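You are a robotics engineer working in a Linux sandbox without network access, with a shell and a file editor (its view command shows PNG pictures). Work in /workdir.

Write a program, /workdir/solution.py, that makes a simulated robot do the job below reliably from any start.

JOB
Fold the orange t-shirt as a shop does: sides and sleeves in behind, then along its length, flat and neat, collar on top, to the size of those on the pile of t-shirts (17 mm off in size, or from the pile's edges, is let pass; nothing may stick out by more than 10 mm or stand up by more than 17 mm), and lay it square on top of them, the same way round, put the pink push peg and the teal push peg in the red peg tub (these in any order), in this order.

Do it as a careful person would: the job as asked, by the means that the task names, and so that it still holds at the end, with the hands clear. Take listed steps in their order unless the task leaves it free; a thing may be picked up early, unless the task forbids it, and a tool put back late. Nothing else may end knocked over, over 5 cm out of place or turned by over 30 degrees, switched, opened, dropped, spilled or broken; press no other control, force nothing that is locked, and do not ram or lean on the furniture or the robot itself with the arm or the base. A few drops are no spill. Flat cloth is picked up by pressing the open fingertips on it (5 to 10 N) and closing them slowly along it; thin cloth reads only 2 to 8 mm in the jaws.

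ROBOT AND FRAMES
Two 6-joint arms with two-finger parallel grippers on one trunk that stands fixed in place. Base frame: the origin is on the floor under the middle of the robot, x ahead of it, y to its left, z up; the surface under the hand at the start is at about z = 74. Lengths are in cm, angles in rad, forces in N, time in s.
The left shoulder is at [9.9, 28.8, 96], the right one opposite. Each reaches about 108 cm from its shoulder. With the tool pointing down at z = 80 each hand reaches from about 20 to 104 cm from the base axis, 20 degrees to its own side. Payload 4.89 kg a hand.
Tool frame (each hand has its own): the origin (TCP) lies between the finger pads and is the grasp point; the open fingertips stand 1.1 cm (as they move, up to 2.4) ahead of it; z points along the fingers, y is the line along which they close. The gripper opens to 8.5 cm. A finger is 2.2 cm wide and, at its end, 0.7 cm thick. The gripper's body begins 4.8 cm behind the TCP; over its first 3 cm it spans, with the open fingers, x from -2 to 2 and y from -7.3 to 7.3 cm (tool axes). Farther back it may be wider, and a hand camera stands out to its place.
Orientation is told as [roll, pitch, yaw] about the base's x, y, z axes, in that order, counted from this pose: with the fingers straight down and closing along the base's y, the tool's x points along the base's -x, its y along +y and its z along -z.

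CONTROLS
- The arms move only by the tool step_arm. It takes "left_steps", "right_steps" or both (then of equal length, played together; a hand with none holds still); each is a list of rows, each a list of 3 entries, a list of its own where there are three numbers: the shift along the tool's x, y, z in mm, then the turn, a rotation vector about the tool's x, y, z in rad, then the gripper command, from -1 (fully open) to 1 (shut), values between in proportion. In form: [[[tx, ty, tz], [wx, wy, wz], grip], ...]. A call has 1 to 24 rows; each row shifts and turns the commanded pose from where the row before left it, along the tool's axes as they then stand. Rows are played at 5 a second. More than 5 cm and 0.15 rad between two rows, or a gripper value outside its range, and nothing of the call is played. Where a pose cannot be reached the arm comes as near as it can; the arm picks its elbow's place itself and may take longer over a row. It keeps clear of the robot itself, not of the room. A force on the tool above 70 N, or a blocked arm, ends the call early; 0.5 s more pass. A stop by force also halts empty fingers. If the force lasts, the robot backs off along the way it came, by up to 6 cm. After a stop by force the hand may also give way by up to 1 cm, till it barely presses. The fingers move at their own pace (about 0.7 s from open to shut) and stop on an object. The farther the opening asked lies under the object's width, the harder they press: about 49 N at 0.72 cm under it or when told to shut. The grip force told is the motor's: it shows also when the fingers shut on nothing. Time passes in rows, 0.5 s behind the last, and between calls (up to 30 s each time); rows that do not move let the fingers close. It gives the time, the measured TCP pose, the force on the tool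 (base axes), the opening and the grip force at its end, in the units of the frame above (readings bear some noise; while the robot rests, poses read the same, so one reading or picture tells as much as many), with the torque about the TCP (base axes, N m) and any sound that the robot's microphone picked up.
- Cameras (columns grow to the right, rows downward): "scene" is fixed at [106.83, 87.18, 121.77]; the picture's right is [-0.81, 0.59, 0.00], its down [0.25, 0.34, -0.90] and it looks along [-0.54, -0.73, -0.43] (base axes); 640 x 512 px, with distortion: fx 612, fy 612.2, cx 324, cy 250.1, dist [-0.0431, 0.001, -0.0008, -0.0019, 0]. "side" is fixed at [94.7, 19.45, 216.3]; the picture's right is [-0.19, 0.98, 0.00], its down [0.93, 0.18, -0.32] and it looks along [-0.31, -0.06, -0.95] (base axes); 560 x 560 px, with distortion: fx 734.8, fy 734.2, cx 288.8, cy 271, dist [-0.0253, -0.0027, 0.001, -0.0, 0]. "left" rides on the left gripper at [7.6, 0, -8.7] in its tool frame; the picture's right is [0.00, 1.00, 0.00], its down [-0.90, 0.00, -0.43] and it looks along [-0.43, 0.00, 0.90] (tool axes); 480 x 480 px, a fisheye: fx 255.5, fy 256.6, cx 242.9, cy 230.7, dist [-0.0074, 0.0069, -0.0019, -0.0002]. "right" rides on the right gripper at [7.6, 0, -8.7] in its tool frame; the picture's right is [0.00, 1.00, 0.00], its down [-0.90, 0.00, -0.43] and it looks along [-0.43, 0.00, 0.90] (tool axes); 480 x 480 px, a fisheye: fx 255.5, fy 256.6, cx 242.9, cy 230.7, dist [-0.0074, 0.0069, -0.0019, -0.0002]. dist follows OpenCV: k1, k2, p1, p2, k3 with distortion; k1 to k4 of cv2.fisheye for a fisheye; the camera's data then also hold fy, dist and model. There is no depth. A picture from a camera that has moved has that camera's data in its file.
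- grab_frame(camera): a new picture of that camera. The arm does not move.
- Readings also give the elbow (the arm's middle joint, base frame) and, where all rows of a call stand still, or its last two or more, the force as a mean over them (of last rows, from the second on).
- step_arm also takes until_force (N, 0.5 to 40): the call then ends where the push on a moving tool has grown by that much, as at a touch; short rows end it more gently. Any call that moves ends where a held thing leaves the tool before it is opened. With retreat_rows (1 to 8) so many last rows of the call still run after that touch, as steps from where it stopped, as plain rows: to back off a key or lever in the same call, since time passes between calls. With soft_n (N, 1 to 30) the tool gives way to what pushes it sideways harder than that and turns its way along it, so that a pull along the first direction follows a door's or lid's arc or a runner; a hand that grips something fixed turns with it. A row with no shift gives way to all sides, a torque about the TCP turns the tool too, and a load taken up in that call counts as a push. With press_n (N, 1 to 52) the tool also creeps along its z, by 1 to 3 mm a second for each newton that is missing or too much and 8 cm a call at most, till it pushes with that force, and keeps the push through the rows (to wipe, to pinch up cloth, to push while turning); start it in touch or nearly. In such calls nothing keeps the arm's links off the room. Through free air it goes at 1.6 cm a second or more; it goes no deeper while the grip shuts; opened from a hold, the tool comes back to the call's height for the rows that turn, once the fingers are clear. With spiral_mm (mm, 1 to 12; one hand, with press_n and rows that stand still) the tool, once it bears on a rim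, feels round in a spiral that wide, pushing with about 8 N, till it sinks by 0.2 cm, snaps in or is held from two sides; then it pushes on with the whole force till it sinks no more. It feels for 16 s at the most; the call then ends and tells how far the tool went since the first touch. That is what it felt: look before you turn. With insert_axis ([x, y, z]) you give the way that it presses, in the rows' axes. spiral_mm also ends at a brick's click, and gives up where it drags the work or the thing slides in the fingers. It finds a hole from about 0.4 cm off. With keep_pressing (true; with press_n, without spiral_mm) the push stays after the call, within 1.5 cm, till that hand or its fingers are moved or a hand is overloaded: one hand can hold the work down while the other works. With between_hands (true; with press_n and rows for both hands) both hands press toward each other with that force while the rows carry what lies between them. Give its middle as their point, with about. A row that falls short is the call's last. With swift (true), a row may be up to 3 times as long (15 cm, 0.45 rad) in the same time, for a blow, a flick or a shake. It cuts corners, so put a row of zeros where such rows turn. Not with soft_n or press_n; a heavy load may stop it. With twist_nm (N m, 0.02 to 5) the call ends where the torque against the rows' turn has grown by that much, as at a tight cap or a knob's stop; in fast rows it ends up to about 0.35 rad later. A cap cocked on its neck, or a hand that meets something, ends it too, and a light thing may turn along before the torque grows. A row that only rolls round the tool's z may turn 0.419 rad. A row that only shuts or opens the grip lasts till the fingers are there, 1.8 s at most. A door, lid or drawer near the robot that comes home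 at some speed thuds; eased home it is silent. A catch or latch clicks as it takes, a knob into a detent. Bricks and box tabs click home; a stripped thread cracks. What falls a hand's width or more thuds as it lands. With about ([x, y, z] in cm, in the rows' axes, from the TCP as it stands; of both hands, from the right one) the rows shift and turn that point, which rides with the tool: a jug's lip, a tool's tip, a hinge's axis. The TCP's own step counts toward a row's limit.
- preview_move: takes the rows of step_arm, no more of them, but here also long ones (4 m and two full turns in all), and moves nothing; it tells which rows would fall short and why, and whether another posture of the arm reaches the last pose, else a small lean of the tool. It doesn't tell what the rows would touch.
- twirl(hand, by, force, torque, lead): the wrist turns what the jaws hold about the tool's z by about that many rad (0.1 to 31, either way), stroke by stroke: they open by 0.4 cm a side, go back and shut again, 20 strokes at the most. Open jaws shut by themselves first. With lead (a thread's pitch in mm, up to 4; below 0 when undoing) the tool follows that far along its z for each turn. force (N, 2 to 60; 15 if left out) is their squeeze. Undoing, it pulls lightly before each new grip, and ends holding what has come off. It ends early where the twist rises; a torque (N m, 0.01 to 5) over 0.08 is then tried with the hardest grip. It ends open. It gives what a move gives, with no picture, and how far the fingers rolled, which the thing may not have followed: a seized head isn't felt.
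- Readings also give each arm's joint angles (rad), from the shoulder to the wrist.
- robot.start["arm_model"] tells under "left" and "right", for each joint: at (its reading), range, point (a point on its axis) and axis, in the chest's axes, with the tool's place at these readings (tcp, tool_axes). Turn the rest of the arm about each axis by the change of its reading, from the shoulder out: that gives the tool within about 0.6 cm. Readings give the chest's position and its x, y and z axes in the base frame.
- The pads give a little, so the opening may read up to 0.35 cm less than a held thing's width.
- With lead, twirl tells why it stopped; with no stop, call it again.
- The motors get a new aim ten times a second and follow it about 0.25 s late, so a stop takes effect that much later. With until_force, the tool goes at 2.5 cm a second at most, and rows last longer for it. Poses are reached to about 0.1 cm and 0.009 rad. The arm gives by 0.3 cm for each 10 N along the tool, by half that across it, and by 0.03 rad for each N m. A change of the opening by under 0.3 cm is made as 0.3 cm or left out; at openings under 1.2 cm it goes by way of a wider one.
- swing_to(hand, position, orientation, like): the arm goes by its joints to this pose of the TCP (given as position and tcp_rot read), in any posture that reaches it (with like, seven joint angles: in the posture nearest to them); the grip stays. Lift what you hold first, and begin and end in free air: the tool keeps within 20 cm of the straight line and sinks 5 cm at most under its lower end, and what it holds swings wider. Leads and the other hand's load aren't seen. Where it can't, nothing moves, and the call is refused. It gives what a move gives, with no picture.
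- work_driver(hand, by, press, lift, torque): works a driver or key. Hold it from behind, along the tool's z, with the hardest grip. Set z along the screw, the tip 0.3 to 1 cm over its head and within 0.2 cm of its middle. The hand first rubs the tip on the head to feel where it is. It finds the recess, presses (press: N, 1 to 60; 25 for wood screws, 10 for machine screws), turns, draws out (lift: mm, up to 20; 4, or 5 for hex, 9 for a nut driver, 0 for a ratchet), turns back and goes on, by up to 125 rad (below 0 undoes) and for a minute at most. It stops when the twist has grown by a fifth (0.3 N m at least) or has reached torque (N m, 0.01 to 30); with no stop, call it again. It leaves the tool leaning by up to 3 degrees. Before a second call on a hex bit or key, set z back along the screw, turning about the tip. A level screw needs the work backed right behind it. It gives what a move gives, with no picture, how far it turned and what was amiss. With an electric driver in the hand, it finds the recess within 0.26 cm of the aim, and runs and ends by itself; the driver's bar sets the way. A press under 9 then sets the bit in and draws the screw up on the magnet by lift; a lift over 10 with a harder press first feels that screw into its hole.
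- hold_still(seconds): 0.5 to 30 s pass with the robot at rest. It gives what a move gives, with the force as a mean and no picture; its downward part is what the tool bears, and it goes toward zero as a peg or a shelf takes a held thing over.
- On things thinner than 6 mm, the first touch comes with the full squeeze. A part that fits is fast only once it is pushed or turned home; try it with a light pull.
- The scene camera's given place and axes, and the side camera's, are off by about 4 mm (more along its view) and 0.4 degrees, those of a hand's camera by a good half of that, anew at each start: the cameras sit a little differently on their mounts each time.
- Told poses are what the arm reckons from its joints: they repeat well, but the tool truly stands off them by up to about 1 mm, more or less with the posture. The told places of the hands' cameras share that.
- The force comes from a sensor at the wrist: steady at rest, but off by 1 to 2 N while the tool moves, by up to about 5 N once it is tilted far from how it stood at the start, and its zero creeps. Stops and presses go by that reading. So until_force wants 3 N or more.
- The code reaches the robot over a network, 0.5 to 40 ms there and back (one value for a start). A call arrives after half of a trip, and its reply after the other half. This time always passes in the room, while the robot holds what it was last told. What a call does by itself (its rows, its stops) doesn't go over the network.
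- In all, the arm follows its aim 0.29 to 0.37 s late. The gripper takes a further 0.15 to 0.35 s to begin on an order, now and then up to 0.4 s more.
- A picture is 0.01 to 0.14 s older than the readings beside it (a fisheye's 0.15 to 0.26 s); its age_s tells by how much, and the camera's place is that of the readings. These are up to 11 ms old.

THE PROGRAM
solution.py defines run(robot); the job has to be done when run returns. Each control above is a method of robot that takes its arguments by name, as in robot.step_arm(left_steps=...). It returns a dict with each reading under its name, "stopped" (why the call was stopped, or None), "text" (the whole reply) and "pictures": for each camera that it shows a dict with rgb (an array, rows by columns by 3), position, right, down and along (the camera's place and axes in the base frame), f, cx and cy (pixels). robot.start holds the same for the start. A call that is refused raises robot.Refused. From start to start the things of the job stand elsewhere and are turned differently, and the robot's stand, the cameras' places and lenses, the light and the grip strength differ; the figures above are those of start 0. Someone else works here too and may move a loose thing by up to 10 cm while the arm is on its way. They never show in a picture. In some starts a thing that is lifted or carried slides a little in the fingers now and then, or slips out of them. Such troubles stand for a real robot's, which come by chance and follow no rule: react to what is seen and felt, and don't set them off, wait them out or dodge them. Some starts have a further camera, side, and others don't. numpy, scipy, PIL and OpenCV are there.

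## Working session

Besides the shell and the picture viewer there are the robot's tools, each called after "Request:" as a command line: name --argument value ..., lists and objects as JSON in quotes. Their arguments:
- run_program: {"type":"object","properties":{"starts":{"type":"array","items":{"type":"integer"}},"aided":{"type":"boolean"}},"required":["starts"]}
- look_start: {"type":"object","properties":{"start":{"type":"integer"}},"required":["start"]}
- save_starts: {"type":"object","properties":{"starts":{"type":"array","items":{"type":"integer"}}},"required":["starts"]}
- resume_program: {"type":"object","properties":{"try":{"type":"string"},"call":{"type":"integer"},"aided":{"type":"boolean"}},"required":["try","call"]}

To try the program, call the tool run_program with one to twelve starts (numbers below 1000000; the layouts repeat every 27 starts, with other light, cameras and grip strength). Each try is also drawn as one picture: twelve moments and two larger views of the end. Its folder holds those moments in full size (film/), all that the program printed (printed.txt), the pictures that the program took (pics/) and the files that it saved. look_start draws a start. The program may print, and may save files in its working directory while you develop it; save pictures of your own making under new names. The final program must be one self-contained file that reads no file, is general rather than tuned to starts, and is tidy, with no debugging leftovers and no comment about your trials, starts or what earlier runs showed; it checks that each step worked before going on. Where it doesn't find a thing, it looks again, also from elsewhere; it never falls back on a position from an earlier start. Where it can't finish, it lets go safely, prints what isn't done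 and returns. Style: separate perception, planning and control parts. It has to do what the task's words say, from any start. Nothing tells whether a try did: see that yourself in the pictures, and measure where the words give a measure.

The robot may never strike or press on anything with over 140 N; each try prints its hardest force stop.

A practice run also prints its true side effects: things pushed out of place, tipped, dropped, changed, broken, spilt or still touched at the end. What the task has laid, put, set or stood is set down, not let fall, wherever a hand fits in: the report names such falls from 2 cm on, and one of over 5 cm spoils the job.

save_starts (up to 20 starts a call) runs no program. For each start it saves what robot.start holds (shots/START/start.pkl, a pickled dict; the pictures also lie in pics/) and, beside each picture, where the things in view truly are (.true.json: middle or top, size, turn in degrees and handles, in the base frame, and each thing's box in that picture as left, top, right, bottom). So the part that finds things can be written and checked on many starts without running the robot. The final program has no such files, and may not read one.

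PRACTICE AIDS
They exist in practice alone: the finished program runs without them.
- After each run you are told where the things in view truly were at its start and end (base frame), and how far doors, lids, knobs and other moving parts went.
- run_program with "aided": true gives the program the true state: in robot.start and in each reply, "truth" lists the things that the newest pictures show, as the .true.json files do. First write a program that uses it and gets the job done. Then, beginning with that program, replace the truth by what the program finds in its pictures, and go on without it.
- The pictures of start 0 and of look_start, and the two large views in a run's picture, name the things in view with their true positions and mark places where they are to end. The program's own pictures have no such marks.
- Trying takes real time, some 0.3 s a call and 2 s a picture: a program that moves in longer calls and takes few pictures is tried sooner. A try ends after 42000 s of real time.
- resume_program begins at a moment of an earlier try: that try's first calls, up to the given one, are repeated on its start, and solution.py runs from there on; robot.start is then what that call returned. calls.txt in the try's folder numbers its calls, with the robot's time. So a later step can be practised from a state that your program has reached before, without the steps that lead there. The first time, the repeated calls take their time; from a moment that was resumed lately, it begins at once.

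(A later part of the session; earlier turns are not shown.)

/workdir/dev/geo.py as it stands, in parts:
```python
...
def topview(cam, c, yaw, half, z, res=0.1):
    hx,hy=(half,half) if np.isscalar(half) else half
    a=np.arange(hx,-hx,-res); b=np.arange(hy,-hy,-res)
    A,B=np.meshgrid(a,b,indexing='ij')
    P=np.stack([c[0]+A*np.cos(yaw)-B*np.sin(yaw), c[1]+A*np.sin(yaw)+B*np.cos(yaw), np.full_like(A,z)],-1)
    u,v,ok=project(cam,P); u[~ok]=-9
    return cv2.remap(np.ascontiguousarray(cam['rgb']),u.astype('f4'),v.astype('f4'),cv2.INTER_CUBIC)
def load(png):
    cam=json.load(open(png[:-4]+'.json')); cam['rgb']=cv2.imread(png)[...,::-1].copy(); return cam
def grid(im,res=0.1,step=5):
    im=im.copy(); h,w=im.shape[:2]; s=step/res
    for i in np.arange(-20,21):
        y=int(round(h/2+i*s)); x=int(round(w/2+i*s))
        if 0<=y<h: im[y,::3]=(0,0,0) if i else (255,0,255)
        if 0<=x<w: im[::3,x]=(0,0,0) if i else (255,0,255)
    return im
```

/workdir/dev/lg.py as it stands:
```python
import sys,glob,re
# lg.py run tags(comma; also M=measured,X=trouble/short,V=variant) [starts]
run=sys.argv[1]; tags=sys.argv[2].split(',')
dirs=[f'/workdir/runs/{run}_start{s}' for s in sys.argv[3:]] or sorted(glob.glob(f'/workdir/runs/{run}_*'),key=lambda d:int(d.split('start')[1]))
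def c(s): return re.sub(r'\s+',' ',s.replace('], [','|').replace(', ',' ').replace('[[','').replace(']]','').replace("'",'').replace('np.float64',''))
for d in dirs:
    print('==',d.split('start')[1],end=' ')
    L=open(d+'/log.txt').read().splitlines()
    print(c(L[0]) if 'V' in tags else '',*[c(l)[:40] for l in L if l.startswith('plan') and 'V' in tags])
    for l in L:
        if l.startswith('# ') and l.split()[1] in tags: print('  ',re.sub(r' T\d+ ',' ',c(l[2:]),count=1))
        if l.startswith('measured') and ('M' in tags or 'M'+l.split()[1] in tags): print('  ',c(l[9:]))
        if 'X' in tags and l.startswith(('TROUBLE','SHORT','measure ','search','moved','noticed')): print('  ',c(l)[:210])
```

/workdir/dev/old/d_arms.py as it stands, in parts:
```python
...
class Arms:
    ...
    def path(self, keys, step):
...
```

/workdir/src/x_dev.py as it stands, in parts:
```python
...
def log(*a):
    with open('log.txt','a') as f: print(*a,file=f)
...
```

View /workdir/runs/019_start34/film.png

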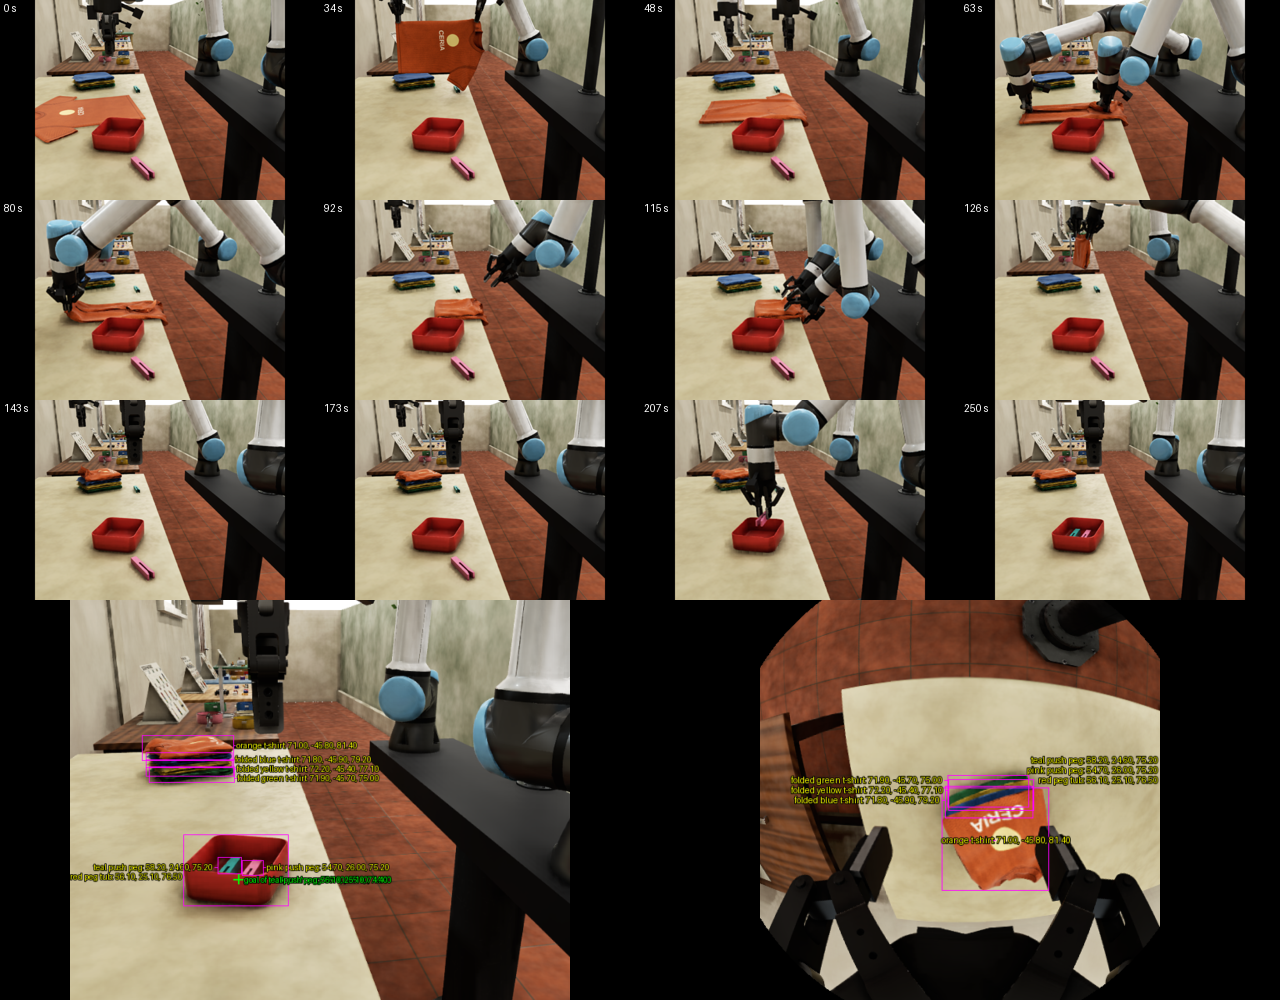

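```bash
cd /workdir; python3 - <<'EOF'
import json
c=json.load(open('runs/019_start34/x_N1_right.json')); tr=c['truth']; tr=tr['things'] if isinstance(tr,dict) else tr
for t in tr: print(t)
EOF
python3 dev/lg.py 019 B4,C4,T4 27 28 34 38 44| cut -c1-220; cat start0/pics/000_scene.true.json 2>/dev/null | head -c 1500
```

```text
{'name': 'orange t-shirt', 'centre': [68.3, -41.2, 81.4], 'corners': [[81.2, -43.8, 81.3], [74.2, -29.8, 80.9], [55.8, -36.9, 81.6], [63.3, -53.3, 81.0]], 'top_z': 84.0, 'own_corners': [[74.9, -34.5, 81.7], [77.0, -40.8, 81.1], [68.1, -36.5, 82.0], [73.5, -44.5, 81.7]], 'lies_open': 0.27, 'neck': [78.7, -37.2, 80.7]}
{'name': 'pink push peg', 'centre': [50.5, 42.0, 74.8], 'size': [9.0, 2.0, 1.7], 'yaw': 116.0, 'tilt': 0, 'foot_top_z': [74.0, 75.7]}
{'name': 'red peg tub', 'top': [56.1, 25.1, 74.4], 'size': [12.8, 11.8], 'yaw': -108.0}
{'name': 'teal push peg', 'centre': [48.3, -32.7, 74.8], 'size': [9.0, 2.0, 1.7], 'yaw': 98.0, 'tilt': 0, 'foot_top_z': [74.0, 75.7]}
{'name': 'folded blue t-shirt', 'centre': [69.1, -41.2, 79.2], 'size': [18.9, 22.9, 2.1], 'yaw': -66.0, 'tilt': 0, 'foot_top_z': [78.2, 80.2]}
{'name': 'folded yellow t-shirt', 'centre': [69.3, -41.0, 77.1], 'size': [18.9, 22.9, 2.1], 'yaw': -65.0, 'tilt': 0, 'foot_top_z': [75.8, 78.3]}
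{'name': 'folded green t-shirt', 'centre': [69.1, -41.4, 75.0], 'size': [18.9, 22.9, 2.1], 'yaw': -67.0, 'tilt': 0, 'foot_top_z': [73.8, 76.2]}
{'name': 'red peg tub', 'centre': [56.1, 25.1, 76.5], 'size': [14.0, 13.0, 5.0], 'yaw': -108.0, 'tilt': 0, 'foot_top_z': [74.0, 79.0]}
== 27 
   B4 own 0.8 -3.8 2.0|0.6 1.5 1.7|34.9 -7.6 0.9|32.9 3.1 1.7 cor 0.0 -8.2 0.4|39.6 -10.2 -0.9|42.0 7.4 -0.2|0.5 8.3 0.6 neck [40.5 -1.4 -3.4] mid [22.7 -0.9 0.6] top 3.6 0.49
   C4 own 38.5 -5.3 1.7|39.6 -0.2 0.8|34.7 -7.4 0.6|32.5 3.6 1.3 cor 21.1 8.2 1.0|20.2 -9.2 1.5|39.9 -9.9 -0.6|41.5 7.7 0.4 neck [40.4 -1.0 -3.0] mid [30.0 -1.2 1.2] top 4.4 0.27
   T4 own 7.7 3.0 1.1|8.1 -0.1 1.5|2.8 6.0 1.6|0.7 -5.1 0.9 cor 9.5 -9.0 1.1|9.2 8.1 1.7|-9.9 8.9 2.5|-10.5 -9.4 1.1 neck [9.7 -0.4 0.9] mid [-1.0 -0.2 1.3] top 3.6 0.26
   T4 own 7.7 3.0 1.1|8.1 -0.1 1.5|2.8 6.0 1.6|0.7 -5.1 0.9 cor 9.5 -9.0 1.1|9.2 8.1 1.7|-9.9 8.9 2.5|-10.5 -9.4 1.1 neck [9.7 -0.4 0.9] mid [-1.0 -0.2 1.3] top 3.6 0.26
== 28 
   B4 own 0.2 -1.9 1.5|0.2 1.0 1.9|33.7 -4.1 2.1|34.6 5.5 0.7 cor -0.3 7.8 0.4|0.3 -8.8 1.6|41.3 -7.4 -1.7|42.6 7.4 -1.0 neck [40.7 1.3 -3.2] mid [22.6 0.1 0.7] top 3.6 0.48
   C4 own 38.8 -2.0 0.8|38.5 2.2 0.7|33.4 -3.9 1.0|34.2 5.5 0.5 cor 19.7 8.8 2.0|20.5 -8.7 2.0|41.0 -7.6 -1.5|42.3 7.4 -0.5 neck [40.7 1.3 -2.7] mid [29.8 0.2 1.2] top 3.6 0.26
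   T4 own 8.1 1.1 0.9|7.1 -0.9 1.1|0.9 4.9 1.5|1.2 -5.4 1.4 cor 7.7 -8.5 1.3|10.1 7.0 1.4|-10.3 8.7 0.3|-10.9 -8.9 0.4 neck [9.4 -2.3 2.1] mid [-1.5 -0.1 1.4] top 3.6 0.25
   T4 own 8.1 1.1 0.9|7.1 -0.9 1.1|0.9 4.9 1.5|1.2 -5.4 1.4 cor 7.7 -8.5 1.3|10.1 7.0 1.4|-10.3 8.7 0.3|-10.9 -8.9 0.4 neck [9.4 -2.3 2.1] mid [-1.5 -0.1 1.4] top 3.6 0.25
== 34 
   B4 own 0.4 -2.5 1.9|1.1 3.0 1.1|33.2 -3.2 1.5|35.1 6.3 0.5 cor 0.2 8.7 0.2|0.7 -8.7 1.4|40.8 -7.8 -2.3|40.9 9.3 -0.3 neck [40.0 1.6 -4.0] mid [23.1 0.7 0.6] top 3.1 0.5
   C4 own 39.3 -3.0 0.8|38.6 4.6 2.0|32.9 -3.4 1.0|35.0 6.2 0.5 cor 20.6 9.7 2.6|20.6 -7.9 1.6|40.8 -8.1 -1.8|40.9 9.0 -0.4 neck [39.8 1.4 -3.8] mid [30.3 0.8 1.1] top 4.0 0.26
   T4 own 8.2 3.3 1.4|7.4 -3.1 0.9|1.4 4.7 1.9|2.6 -4.9 1.5 cor 7.5 -8.4 1.1|9.0 8.3 0.8|-9.8 9.8 1.4|-10.3 -8.5 1.0 neck [5.3 0.1 4.9] mid [-0.7 0.3 1.4] top 6.7 0.24
   T4 own 8.2 3.3 1.4|7.4 -3.1 0.9|1.4 4.7 1.9|2.6 -4.9 1.5 cor 7.5 -8.4 1.1|9.0 8.3 0.8|-9.8 9.8 1.4|-10.3 -8.5 1.0 neck [5.3 0.1 4.9] mid [-0.7 0.3 1.4] top 6.7 0.24
== 38 
   B4 own -0.0 0.0 1.0|0.6 5.7 1.9|31.7 -2.9 1.4|35.3 7.2 0.6 cor -0.5 8.2 0.6|-0.2 -8.2 0.2|41.1 -7.1 -1.1|41.6 8.1 -0.2 neck [40.5 1.2 -2.6] mid [22.5 1.0 0.7] top 4.1 0.49
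   C4 own 39.1 -0.6 1.3|38.6 5.7 2.0|31.3 -2.9 1.1|35.2 7.2 0.4 cor 20.2 9.9 0.9|20.2 -7.5 0.7|41.2 -7.2 -0.9|41.4 8.5 -0.6 neck [40.5 1.2 -2.6] mid [30.0 1.0 1.2] top 4.1 0.26
   T4 own 8.7 0.9 0.8|7.0 -4.3 0.8|-0.6 4.5 1.7|2.7 -6.2 2.1 cor 10.5 7.7 0.8|-10.5 9.1 1.6|-10.9 -8.4 0.9|8.7 -8.0 1.8 neck [10.0 -0.7 1.4] mid [-0.9 0.2 1.3] top 3.3 0.26
   T4 own 8.7 0.9 0.8|7.0 -4.3 0.8|-0.6 4.5 1.7|2.7 -6.2 2.1 cor 10.5 7.7 0.8|-10.5 9.1 1.6|-10.9 -8.4 0.9|8.7 -8.0 1.8 neck [10.0 -0.7 1.4] mid [-0.9 0.2 1.3] top 3.3 0.26
== 44 
   B4 own -0.1 -2.0 1.9|1.4 4.1 0.9|32.8 -2.9 1.6|34.0 7.4 0.6 cor -0.1 8.7 1.1|0.1 -8.4 0.7|41.1 -7.4 -1.7|41.3 9.0 -0.5 neck [40.2 1.1 -3.2] mid [22.6 1.1 0.6] top 2.9 0.5
   C4 own 38.3 -2.0 1.4|37.3 3.4 1.3|32.4 -3.1 1.3|34.0 7.2 0.5 cor 19.6 -8.1 1.5|41.0 -7.7 -1.3|41.2 8.9 -1.3|20.0 9.6 1.9 neck [40.3 0.9 -3.0] mid [29.8 0.9 1.1] top 4.0 0.27
   T4 own 7.4 2.4 0.8|6.3 -2.1 0.9|0.4 3.8 1.5|2.1 -6.3 1.7 cor 10.1 -7.3 2.8|8.2 9.1 0.2|-10.9 8.5 0.4|-10.3 -8.8 2.3 neck [10.4 -0.2 1.1] mid [-1.1 -0.0 1.3] top 3.9 0.27
   T4 own 7.4 2.4 0.8|6.3 -2.1 0.9|0.4 3.8 1.5|2.1 -6.3 1.7 cor 10.1 -7.3 2.8|8.2 9.1 0.2|-10.9 8.5 0.4|-10.3 -8.8 2.3 neck [10.4 -0.2 1.1] mid [-1.1 -0.0 1.3] top 3.9 0.27
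```

```bash
cd /workdir; cat > /tmp/t4.py <<'EOF'
import sys,glob,re; sys.path.insert(0,'/workdir/dev'); from geo import *; import numpy as np,cv2,json
ims=[]
for s in (27,34,28):
    d=f'/workdir/runs/019_start{s}'; ref=json.load(open(d+'/x_N1_right.json')); x,y,z,yaw=ref['frame']; best=None
    for p in sorted(glob.glob(d+'/pics/*_right.png')):
        c=load(p); dist=np.hypot(c['position'][0]-x,c['position'][1]-y)
        if dist<5:
            t=topview(c,(x,y),yaw,15,79.7,30/520); 
            if t[260,260,2]>t[260,260,0]+20: best=t
    ims.append(grid(best,30/520)[:520,:520]); ims.append(grid(topview(load(d+'/x_N1_right.png'),(x,y),yaw,15,81.5,30/520),30/520)[:520,:520])
cv2.imwrite('/workdir/view/a.jpg',np.vstack([np.hstack(ims[::2]),np.hstack(ims[1::2])])[...,::-1],[1,88])
EOF
python3 /tmp/t4.py
```

```text
(no output)
```

View /workdir/view/a.jpg

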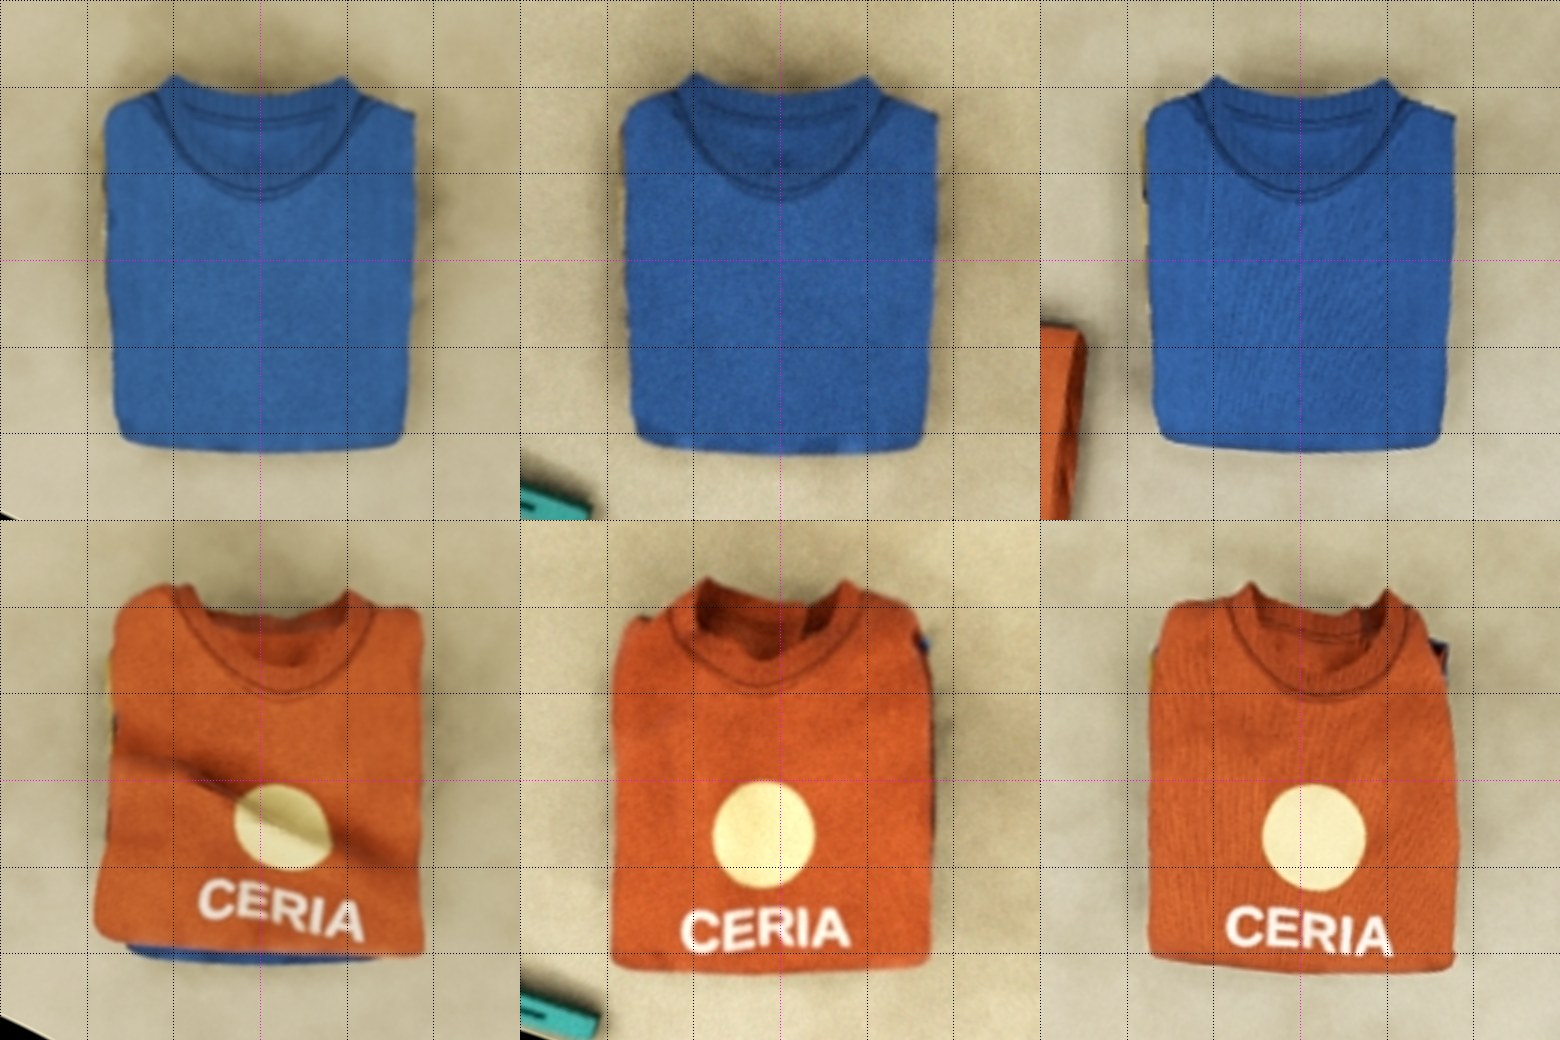

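```bash
cd /workdir; cat > /tmp/t5.py <<'EOF'
import sys,glob; sys.path.insert(0,'/workdir/dev'); from geo import *; import numpy as np,cv2,json
ims=[]
for s in sys.argv[3:]:
  for tag in sys.argv[2].split(','):
    try: c=load(f'/workdir/runs/{sys.argv[1]}_start{s}/x_{tag}_scene.png')
    except Exception: ims.append(np.zeros((260,390,3),'u1')); continue
    x,y,z,yaw=c['frame']; P=np.array([x,y,z])-c['position']; d=P@c['along']; px=c['cx']+c['f']*(P@c['right'])/d; py=c['cy']+c['f']*(P@c['down'])/d; k=390/(34*c['f']/d)
    M=np.array([[k,0,195-k*px],[0,k,130-k*py]]); im=cv2.warpAffine(np.ascontiguousarray(c['rgb']),M,(390,260),flags=cv2.INTER_CUBIC); cv2.putText(im,s+' '+tag,(3,14),0,.5,(0,0,255),1); ims.append(im)
while len(ims)%4: ims.append(ims[0]*0)
cv2.imwrite('/workdir/view/a.jpg',np.vstack([np.hstack(ims[i:i+4]) for i in range(0,len(ims),4)])[...,::-1],[1,90])
EOF
cp /tmp/t5.py dev/sc.py; python3 dev/sc.py 019 T4,N1 34 33 29 28 30 38 39 48 49 44
```

```text
(no output)
```

View /workdir/view/a.jpg

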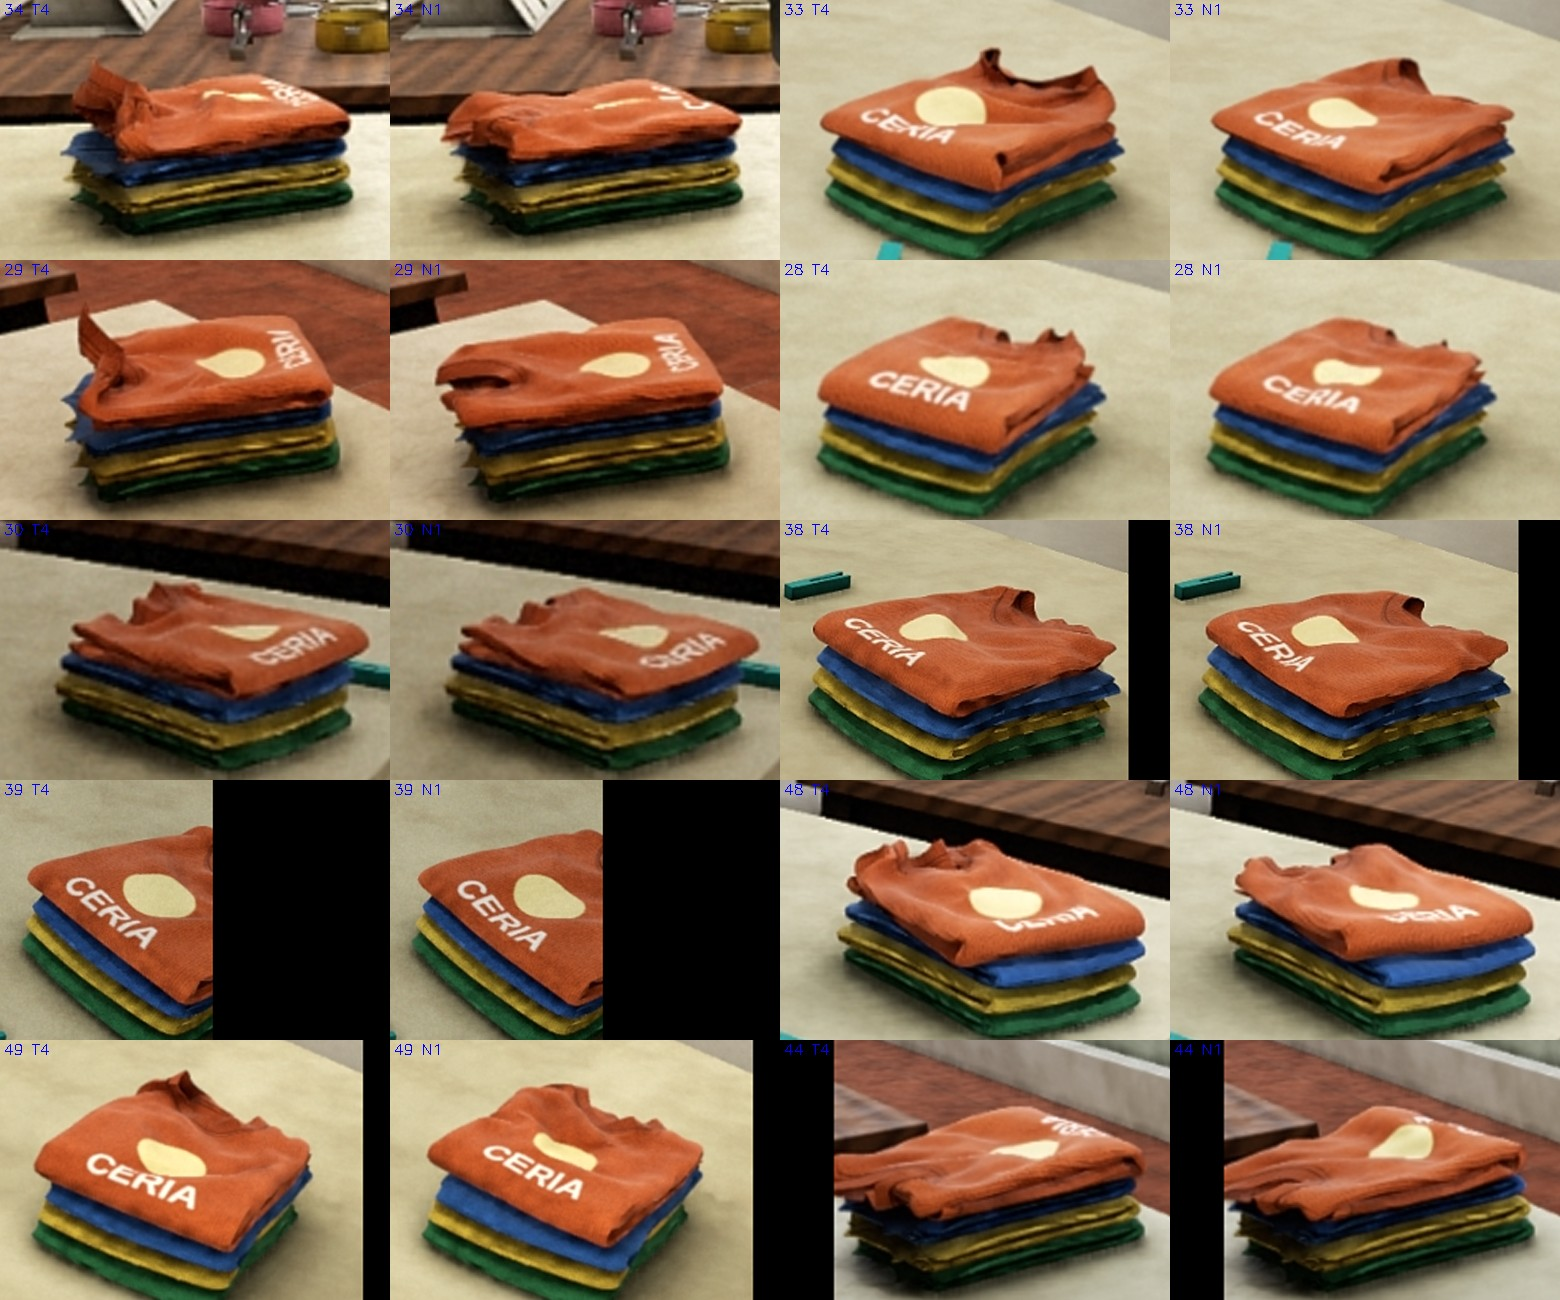

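```bash
cd /workdir; grep -vE '^t=|^#' runs/019_start48/log.txt | cut -c1-120 | grep -E "located|noticed|moved"; echo; grep -E "located|noticed|moved" runs/019_start44/log.txt | cut -c1-120; tail -32 runs/019_start44/log.txt | sed -E 's/\| r .*//; s/, /,/g' | cut -c1-220
```

```text
located teal peg [ 55.98 -22.81] -5.9 ([56.0, -22.7, 74.8], -6.0)
located teal peg [ 51.76 -26.96] -0.0 ([51.8, -26.9, 74.8], 0.0)
located pile [ 70.3  -43.43] -19.0 ([70.5, -43.4, 79.2], -20.0)
located teal peg [ 51.81 -26.89] 0.1 ([51.8, -26.9, 74.8], 0.0)
located teal peg [ 63.66 -14.87] -0.1 ([63.7, -14.9, 74.8], 0.0)
located pile [ 58.1  -39.75] -18.0 ([58.3, -39.8, 79.2], -19.0)
located pile [ 58.12 -39.8 ] -18.1 ([58.3, -39.8, 79.2], -19.0)
located pile [ 58.51 -39.92] -17.9 ([58.3, -39.9, 79.2], -19.0)
located pile [ 70.15 -42.67] -10.6 ([69.9, -42.6, 79.2], -12.0)
noticed teal peg [ 63.68 -14.89  74.  ]
located tub [62.82 36.3 ] -86.8 ([63.1, 36.4, 76.5], -87.0)
noticed teal peg [ 63.47 -15.24  74.  ]
located pink peg [48.08 26.57] 63.6 ([48.4, 26.7, 74.8], 62.0)
located tub [62.8  36.28] -87.3 ([63.1, 36.4, 76.5], -87.0)
located tub [62.76 36.27] -87.4 ([63.1, 36.4, 76.5], -87.0)
located teal peg [ 63.72 -14.96] 0.4 ([63.7, -14.9, 74.8], 0.0)
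located tub [62.8  36.28] -86.9 ([63.1, 36.4, 76.5], -87.0)

located teal peg [ 66.23 -18.66] 11.0 ([66.5, -18.8, 74.8], 10.0)
located teal peg [ 66.74 -53.84] -0.5 ([67.0, -54.0, 74.8], 0.0)
located pile [ 73.42 -36.28] -1.3 ([73.8, -36.4, 79.2], -2.0)
located pile [ 71.72 -30.86] 2.7 ([72.1, -30.9, 79.2], 1.0)
located pile [ 71.7  -30.76] 1.8 ([72.1, -30.9, 79.2], 1.0)
located pile [ 72.35 -30.63] 4.8 ([72.2, -30.9, 79.2], 1.0)
located pile [ 73.42 -35.26] 2.7 ([73.3, -35.5, 79.2], -1.0)
located tub [77.54 46.08] 86.2 ([77.3, 46.5, 76.5], -94.0)
located pink peg [66.58 52.11] 88.7 ([66.5, 52.4, 74.8], -91.0)
located tub [76.85 46.2 ] 86.4 ([76.7, 46.5, 76.5], -94.0)
located tub [76.85 46.17] 86.5 ([76.7, 46.5, 76.5], -94.0)
located teal peg [ 66.8  -53.89] -0.3 ([67.0, -54.0, 74.8], 0.0)
located teal peg [ 66.76 -53.89] -0.1 ([67.0, -54.0, 74.8], 0.0)
located teal peg [ 66.91 -17.87] -0.0 ([67.1, -18.0, 74.8], 0.0)
located tub [76.9  46.12] 86.2 ([76.7, 46.5, 76.5], -94.0)
located teal peg [ 66.89 -17.86] -0.1 ([67.1, -18.0, 74.8], 0.0)
located tub [76.84 46.18] 86.2 ([76.7, 46.5, 76.5], -94.0)
t=272.9  | l [82.89,46.19,105.95] [0.005,0.004,0.003] F[-0.2,-1.1,-1.0] w8.47 g0 
located tub [76.85 46.17] 86.5 ([76.7,46.5,76.5],-94.0)
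t=275.0  | l [82.9,46.22,105.94] [0.004,0.004,0.003] F[0.0,0.2,-0.7] w8.47 g0 
located teal peg [ 66.8  -53.89] -0.3 ([67.0,-54.0,74.8],0.0)
t=276.3  | l [82.9,46.2,105.94] [0.004,0.004,0.003] F[-0.1,-0.1,-0.7] w8.47 g0 
located teal peg [ 66.76 -53.89] -0.1 ([67.0,-54.0,74.8],0.0)
t=278.7  | l [52.0,53.98,104.27] [0.002,0.0,0.003] F[-0.6,-0.5,-0.1] w8.47 g0 
t=280.4  | l [52.04,53.98,104.29] [0.002,0.0,0.003] F[-0.6,-0.7,-0.2] w8.47 g0 
t=285.7  | l [52.04,53.98,104.29] [0.002,0.0,0.003] F[-0.2,-0.6,0.0] w8.47 g0 
t=287.2  | l [52.04,53.98,104.29] [0.002,0.0,0.003] F[-0.4,-0.8,0.0] w8.47 g0 
t=291.1  | l [52.04,53.99,104.29] [0.002,0.0,0.003] F[-0.4,-0.8,0.0] w8.47 g0 
t=296.6 stopped in row 8 (right hand): the force on the tool changed by as much as was asked; the commanded pose now lies on the row's line,as far along as the tool got | l [52.04,53.98,104.29] [0.002,0.0,0.003] F[-0.4,-
t=298.0  | l [52.04,53.98,104.29] [0.002,0.0,0.003] F[-0.6,-0.7,0.1] w8.47 g0 
t=299.5  | l [52.05,53.97,104.29] [0.002,0.0,0.003] F[-0.3,-0.7,0.0] w8.47 g0 
t=301.0  | l [52.04,53.98,104.29] [0.002,0.0,0.003] F[-0.2,-0.6,0.0] w8.47 g0 
located teal peg [ 66.91 -17.87] -0.0 ([67.1,-18.0,74.8],0.0)
t=303.4  | l [82.83,46.13,105.85] [0.002,0.002,0.002] F[-0.2,-0.4,-1.1] w8.47 g0 
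located tub [76.9  46.12] 86.2 ([76.7,46.5,76.5],-94.0)
t=304.7  | l [82.84,46.13,105.87] [0.002,0.0,0.003] F[-0.4,-0.6,-0.6] w8.47 g0 
located teal peg [ 66.89 -17.86] -0.1 ([67.1,-18.0,74.8],0.0)
t=307.8  | l [82.84,46.13,105.86] [0.002,0.0,0.002] F[-0.2,-0.9,-0.5] w8.47 g0 
t=312.4  | l [66.75,-17.84,87.95] [-0.005,0.002,-0.005] F[-0.9,-0.5,-0.3] w4.37 g0 
t=317.7  | l [66.92,-17.81,76.74] [0.002,-0.003,-0.005] F[-0.6,-0.9,-1.2] w4.37 g0 
t=319.2  | l [66.87,-17.9,76.72] [0.002,-0.003,0.003] F[0.1,-0.7,-0.1] w1.85 g23 
t=324.8  | l [77.97,40.16,87.92] [0.005,0.005,1.367] F[0.1,-1.1,-0.1] w1.85 g23 
t=325.9  | l [78.79,46.01,87.96] [0.002,-0.001,1.499] F[-0.3,-0.6,-0.7] w1.85 g23 
t=331.3 stopped in row 8 (left hand): the force on the tool changed by as much as was asked; the commanded pose now lies on the row's line,as far along as the tool got | l [78.87,46.03,77.12] [0.0,-0.005,1.508] F[0.0,-0.
t=332.6  | l [78.87,46.02,77.24] [-0.004,-0.001,1.508] F[-0.8,-0.6,0.2] w3.00 g0 
t=334.1  | l [78.85,46.02,89.35] [-0.004,-0.001,1.508] F[0.3,-0.7,-1.0] w3.00 g0 
t=337.5  | l [82.93,46.06,105.88] [0.0,-0.002,0.0] F[-0.2,-0.7,-0.4] w8.51 g0 
located tub [76.84 46.18] 86.2 ([76.7,46.5,76.5],-94.0)
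t=340.0  | l [52.0,53.99,104.54] [-0.004,0.002,0.0] F[-0.1,-0.4,0.0] w8.51 g0 
```

```bash
cd /workdir; python3 - <<'EOF'
import glob,re,numpy as np
for d in sorted(glob.glob('runs/019_*'),key=lambda d:int(d.split('start')[1])):
    L=open(d+'/log.txt').read().splitlines(); T={}; op={}; last=None; F=0
    for l in L:
        if l.startswith('t='):
            last=l
            for f in re.findall(r'F\[(.*?)\]',l): F=max(F,np.linalg.norm(eval(f)))
        m=re.match(r'# (\w+) T(\d+)',l)
        if m: T[m[1]]=int(m[2])//60; op[m[1]]=re.findall(r' w(\S+)',last) if last else None
    print(d[-2:],{k:T.get(k) for k in ('A4','B4','C4','T3','T4','N1')},*[(k,*op.get(k,())) for k in ('A1','A3','B1','B3','C1','C3','T3')],'Fmax %.0f'%F)
EOF
```

```text
27 {'A4': 44, 'B4': 60, 'C4': 73, 'T3': 93, 'T4': 96, 'N1': 114} ('A1', '0.43', '0.43') ('A3', '0.29', '0.29') ('B1', '0.29', '0.29') ('B3', '0.29', '0.23') ('C1', '0.20', '0.29') ('C3', '0.20', '0.23') ('T3', '0.76', '0.65') Fmax 12
28 {'A4': 37, 'B4': 52, 'C4': 68, 'T3': 84, 'T4': 87, 'N1': 107} ('A1', '0.39', '0.47') ('A3', '0.27', '0.35') ('B1', '0.27', '0.27') ('B3', '0.27', '0.27') ('C1', '0.27', '0.35') ('C3', '0.23', '0.35') ('T3', '0.59', '0.43') Fmax 10
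29 {'A4': 36, 'B4': 57, 'C4': 73, 'T3': 95, 'T4': 100, 'N1': 116} ('A1', '0.41', '0.44') ('A3', '0.37', '0.37') ('B1', '0.37', '0.22') ('B3', '0.37', '0.22') ('C1', '0.52', '0.18') ('C3', '0.48', '0.18') ('T3', '0.78', '0.78') Fmax 12
30 {'A4': 36, 'B4': 50, 'C4': 66, 'T3': 83, 'T4': 86, 'N1': 105} ('A1', '0.40', '0.40') ('A3', '0.37', '0.31') ('B1', '0.28', '0.19') ('B3', '0.25', '0.19') ('C1', '0.28', '0.31') ('C3', '0.28', '0.31') ('T3', '0.71', '0.78') Fmax 10
33 {'A4': 35, 'B4': 50, 'C4': 67, 'T3': 84, 'T4': 88, 'N1': 107} ('A1', '0.44', '0.44') ('A3', '0.28', '0.39') ('B1', '0.23', '0.23') ('B3', '0.23', '0.23') ('C1', '0.28', '0.60') ('C3', '0.28', '0.32') ('T3', '0.60', '0.81') Fmax 10
34 {'A4': 35, 'B4': 50, 'C4': 66, 'T3': 84, 'T4': 89, 'N1': 107} ('A1', '0.40', '0.47') ('A3', '0.35', '0.28') ('B1', '0.33', '0.20') ('B3', '0.33', '0.20') ('C1', '0.25', '0.53') ('C3', '0.25', '0.33') ('T3', '0.72', '0.72') Fmax 10
36 {'A4': 37, 'B4': 53, 'C4': 72, 'T3': 89, 'T4': 93, 'N1': 114} ('A1', '0.40', '0.40') ('A3', '0.40', '0.24') ('B1', '0.28', '0.24') ('B3', '0.24', '0.24') ('C1', '0.40', '0.28') ('C3', '0.36', '0.28') ('T3', '0.84', '0.48') Fmax 11
38 {'A4': 34, 'B4': 51, 'C4': 71, 'T3': 86, 'T4': 90, 'N1': 108} ('A1', '0.43', '0.43') ('A3', '0.35', '0.41') ('B1', '0.19', '0.27') ('B3', '0.19', '0.24') ('C1', '0.32', '0.51') ('C3', '0.32', '0.32') ('T3', '0.76', '0.65') Fmax 10
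39 {'A4': 46, 'B4': 61, 'C4': 75, 'T3': 92, 'T4': 96, 'N1': 113} ('A1', '0.44', '0.48') ('A3', '0.36', '0.32') ('B1', '0.32', '0.23') ('B3', '0.32', '0.23') ('C1', '0.27', '0.57') ('C3', '0.27', '0.32') ('T3', '0.76', '0.67') Fmax 10
44 {'A4': 37, 'B4': 54, 'C4': 74, 'T3': 91, 'T4': 94, 'N1': 116} ('A1', '0.41', '0.48') ('A3', '0.37', '0.30') ('B1', '0.18', '0.33') ('B3', '0.15', '0.30') ('C1', '0.22', '0.18') ('C3', '0.22', '0.18') ('T3', '0.67', '0.70') Fmax 15
48 {'A4': 44, 'B4': 58, 'C4': 74, 'T3': 94, 'T4': 98, 'N1': 116} ('A1', '0.41', '0.43') ('A3', '0.36', '0.36') ('B1', '0.20', '0.24') ('B3', '0.20', '0.24') ('C1', '0.24', '0.36') ('C3', '0.24', '0.36') ('T3', '0.71', '0.69') Fmax 13
49 {'A4': 46, 'B4': 61, 'C4': 76, 'T3': 96, 'T4': 100, 'N1': 116} ('A1', '0.48', '0.29') ('A3', '0.24', '0.24') ('B1', '0.29', '0.24') ('B3', '0.29', '0.24') ('C1', '0.29', '0.29') ('C3', '0.24', '0.24') ('T3', '0.73', '0.53') Fmax 10
```

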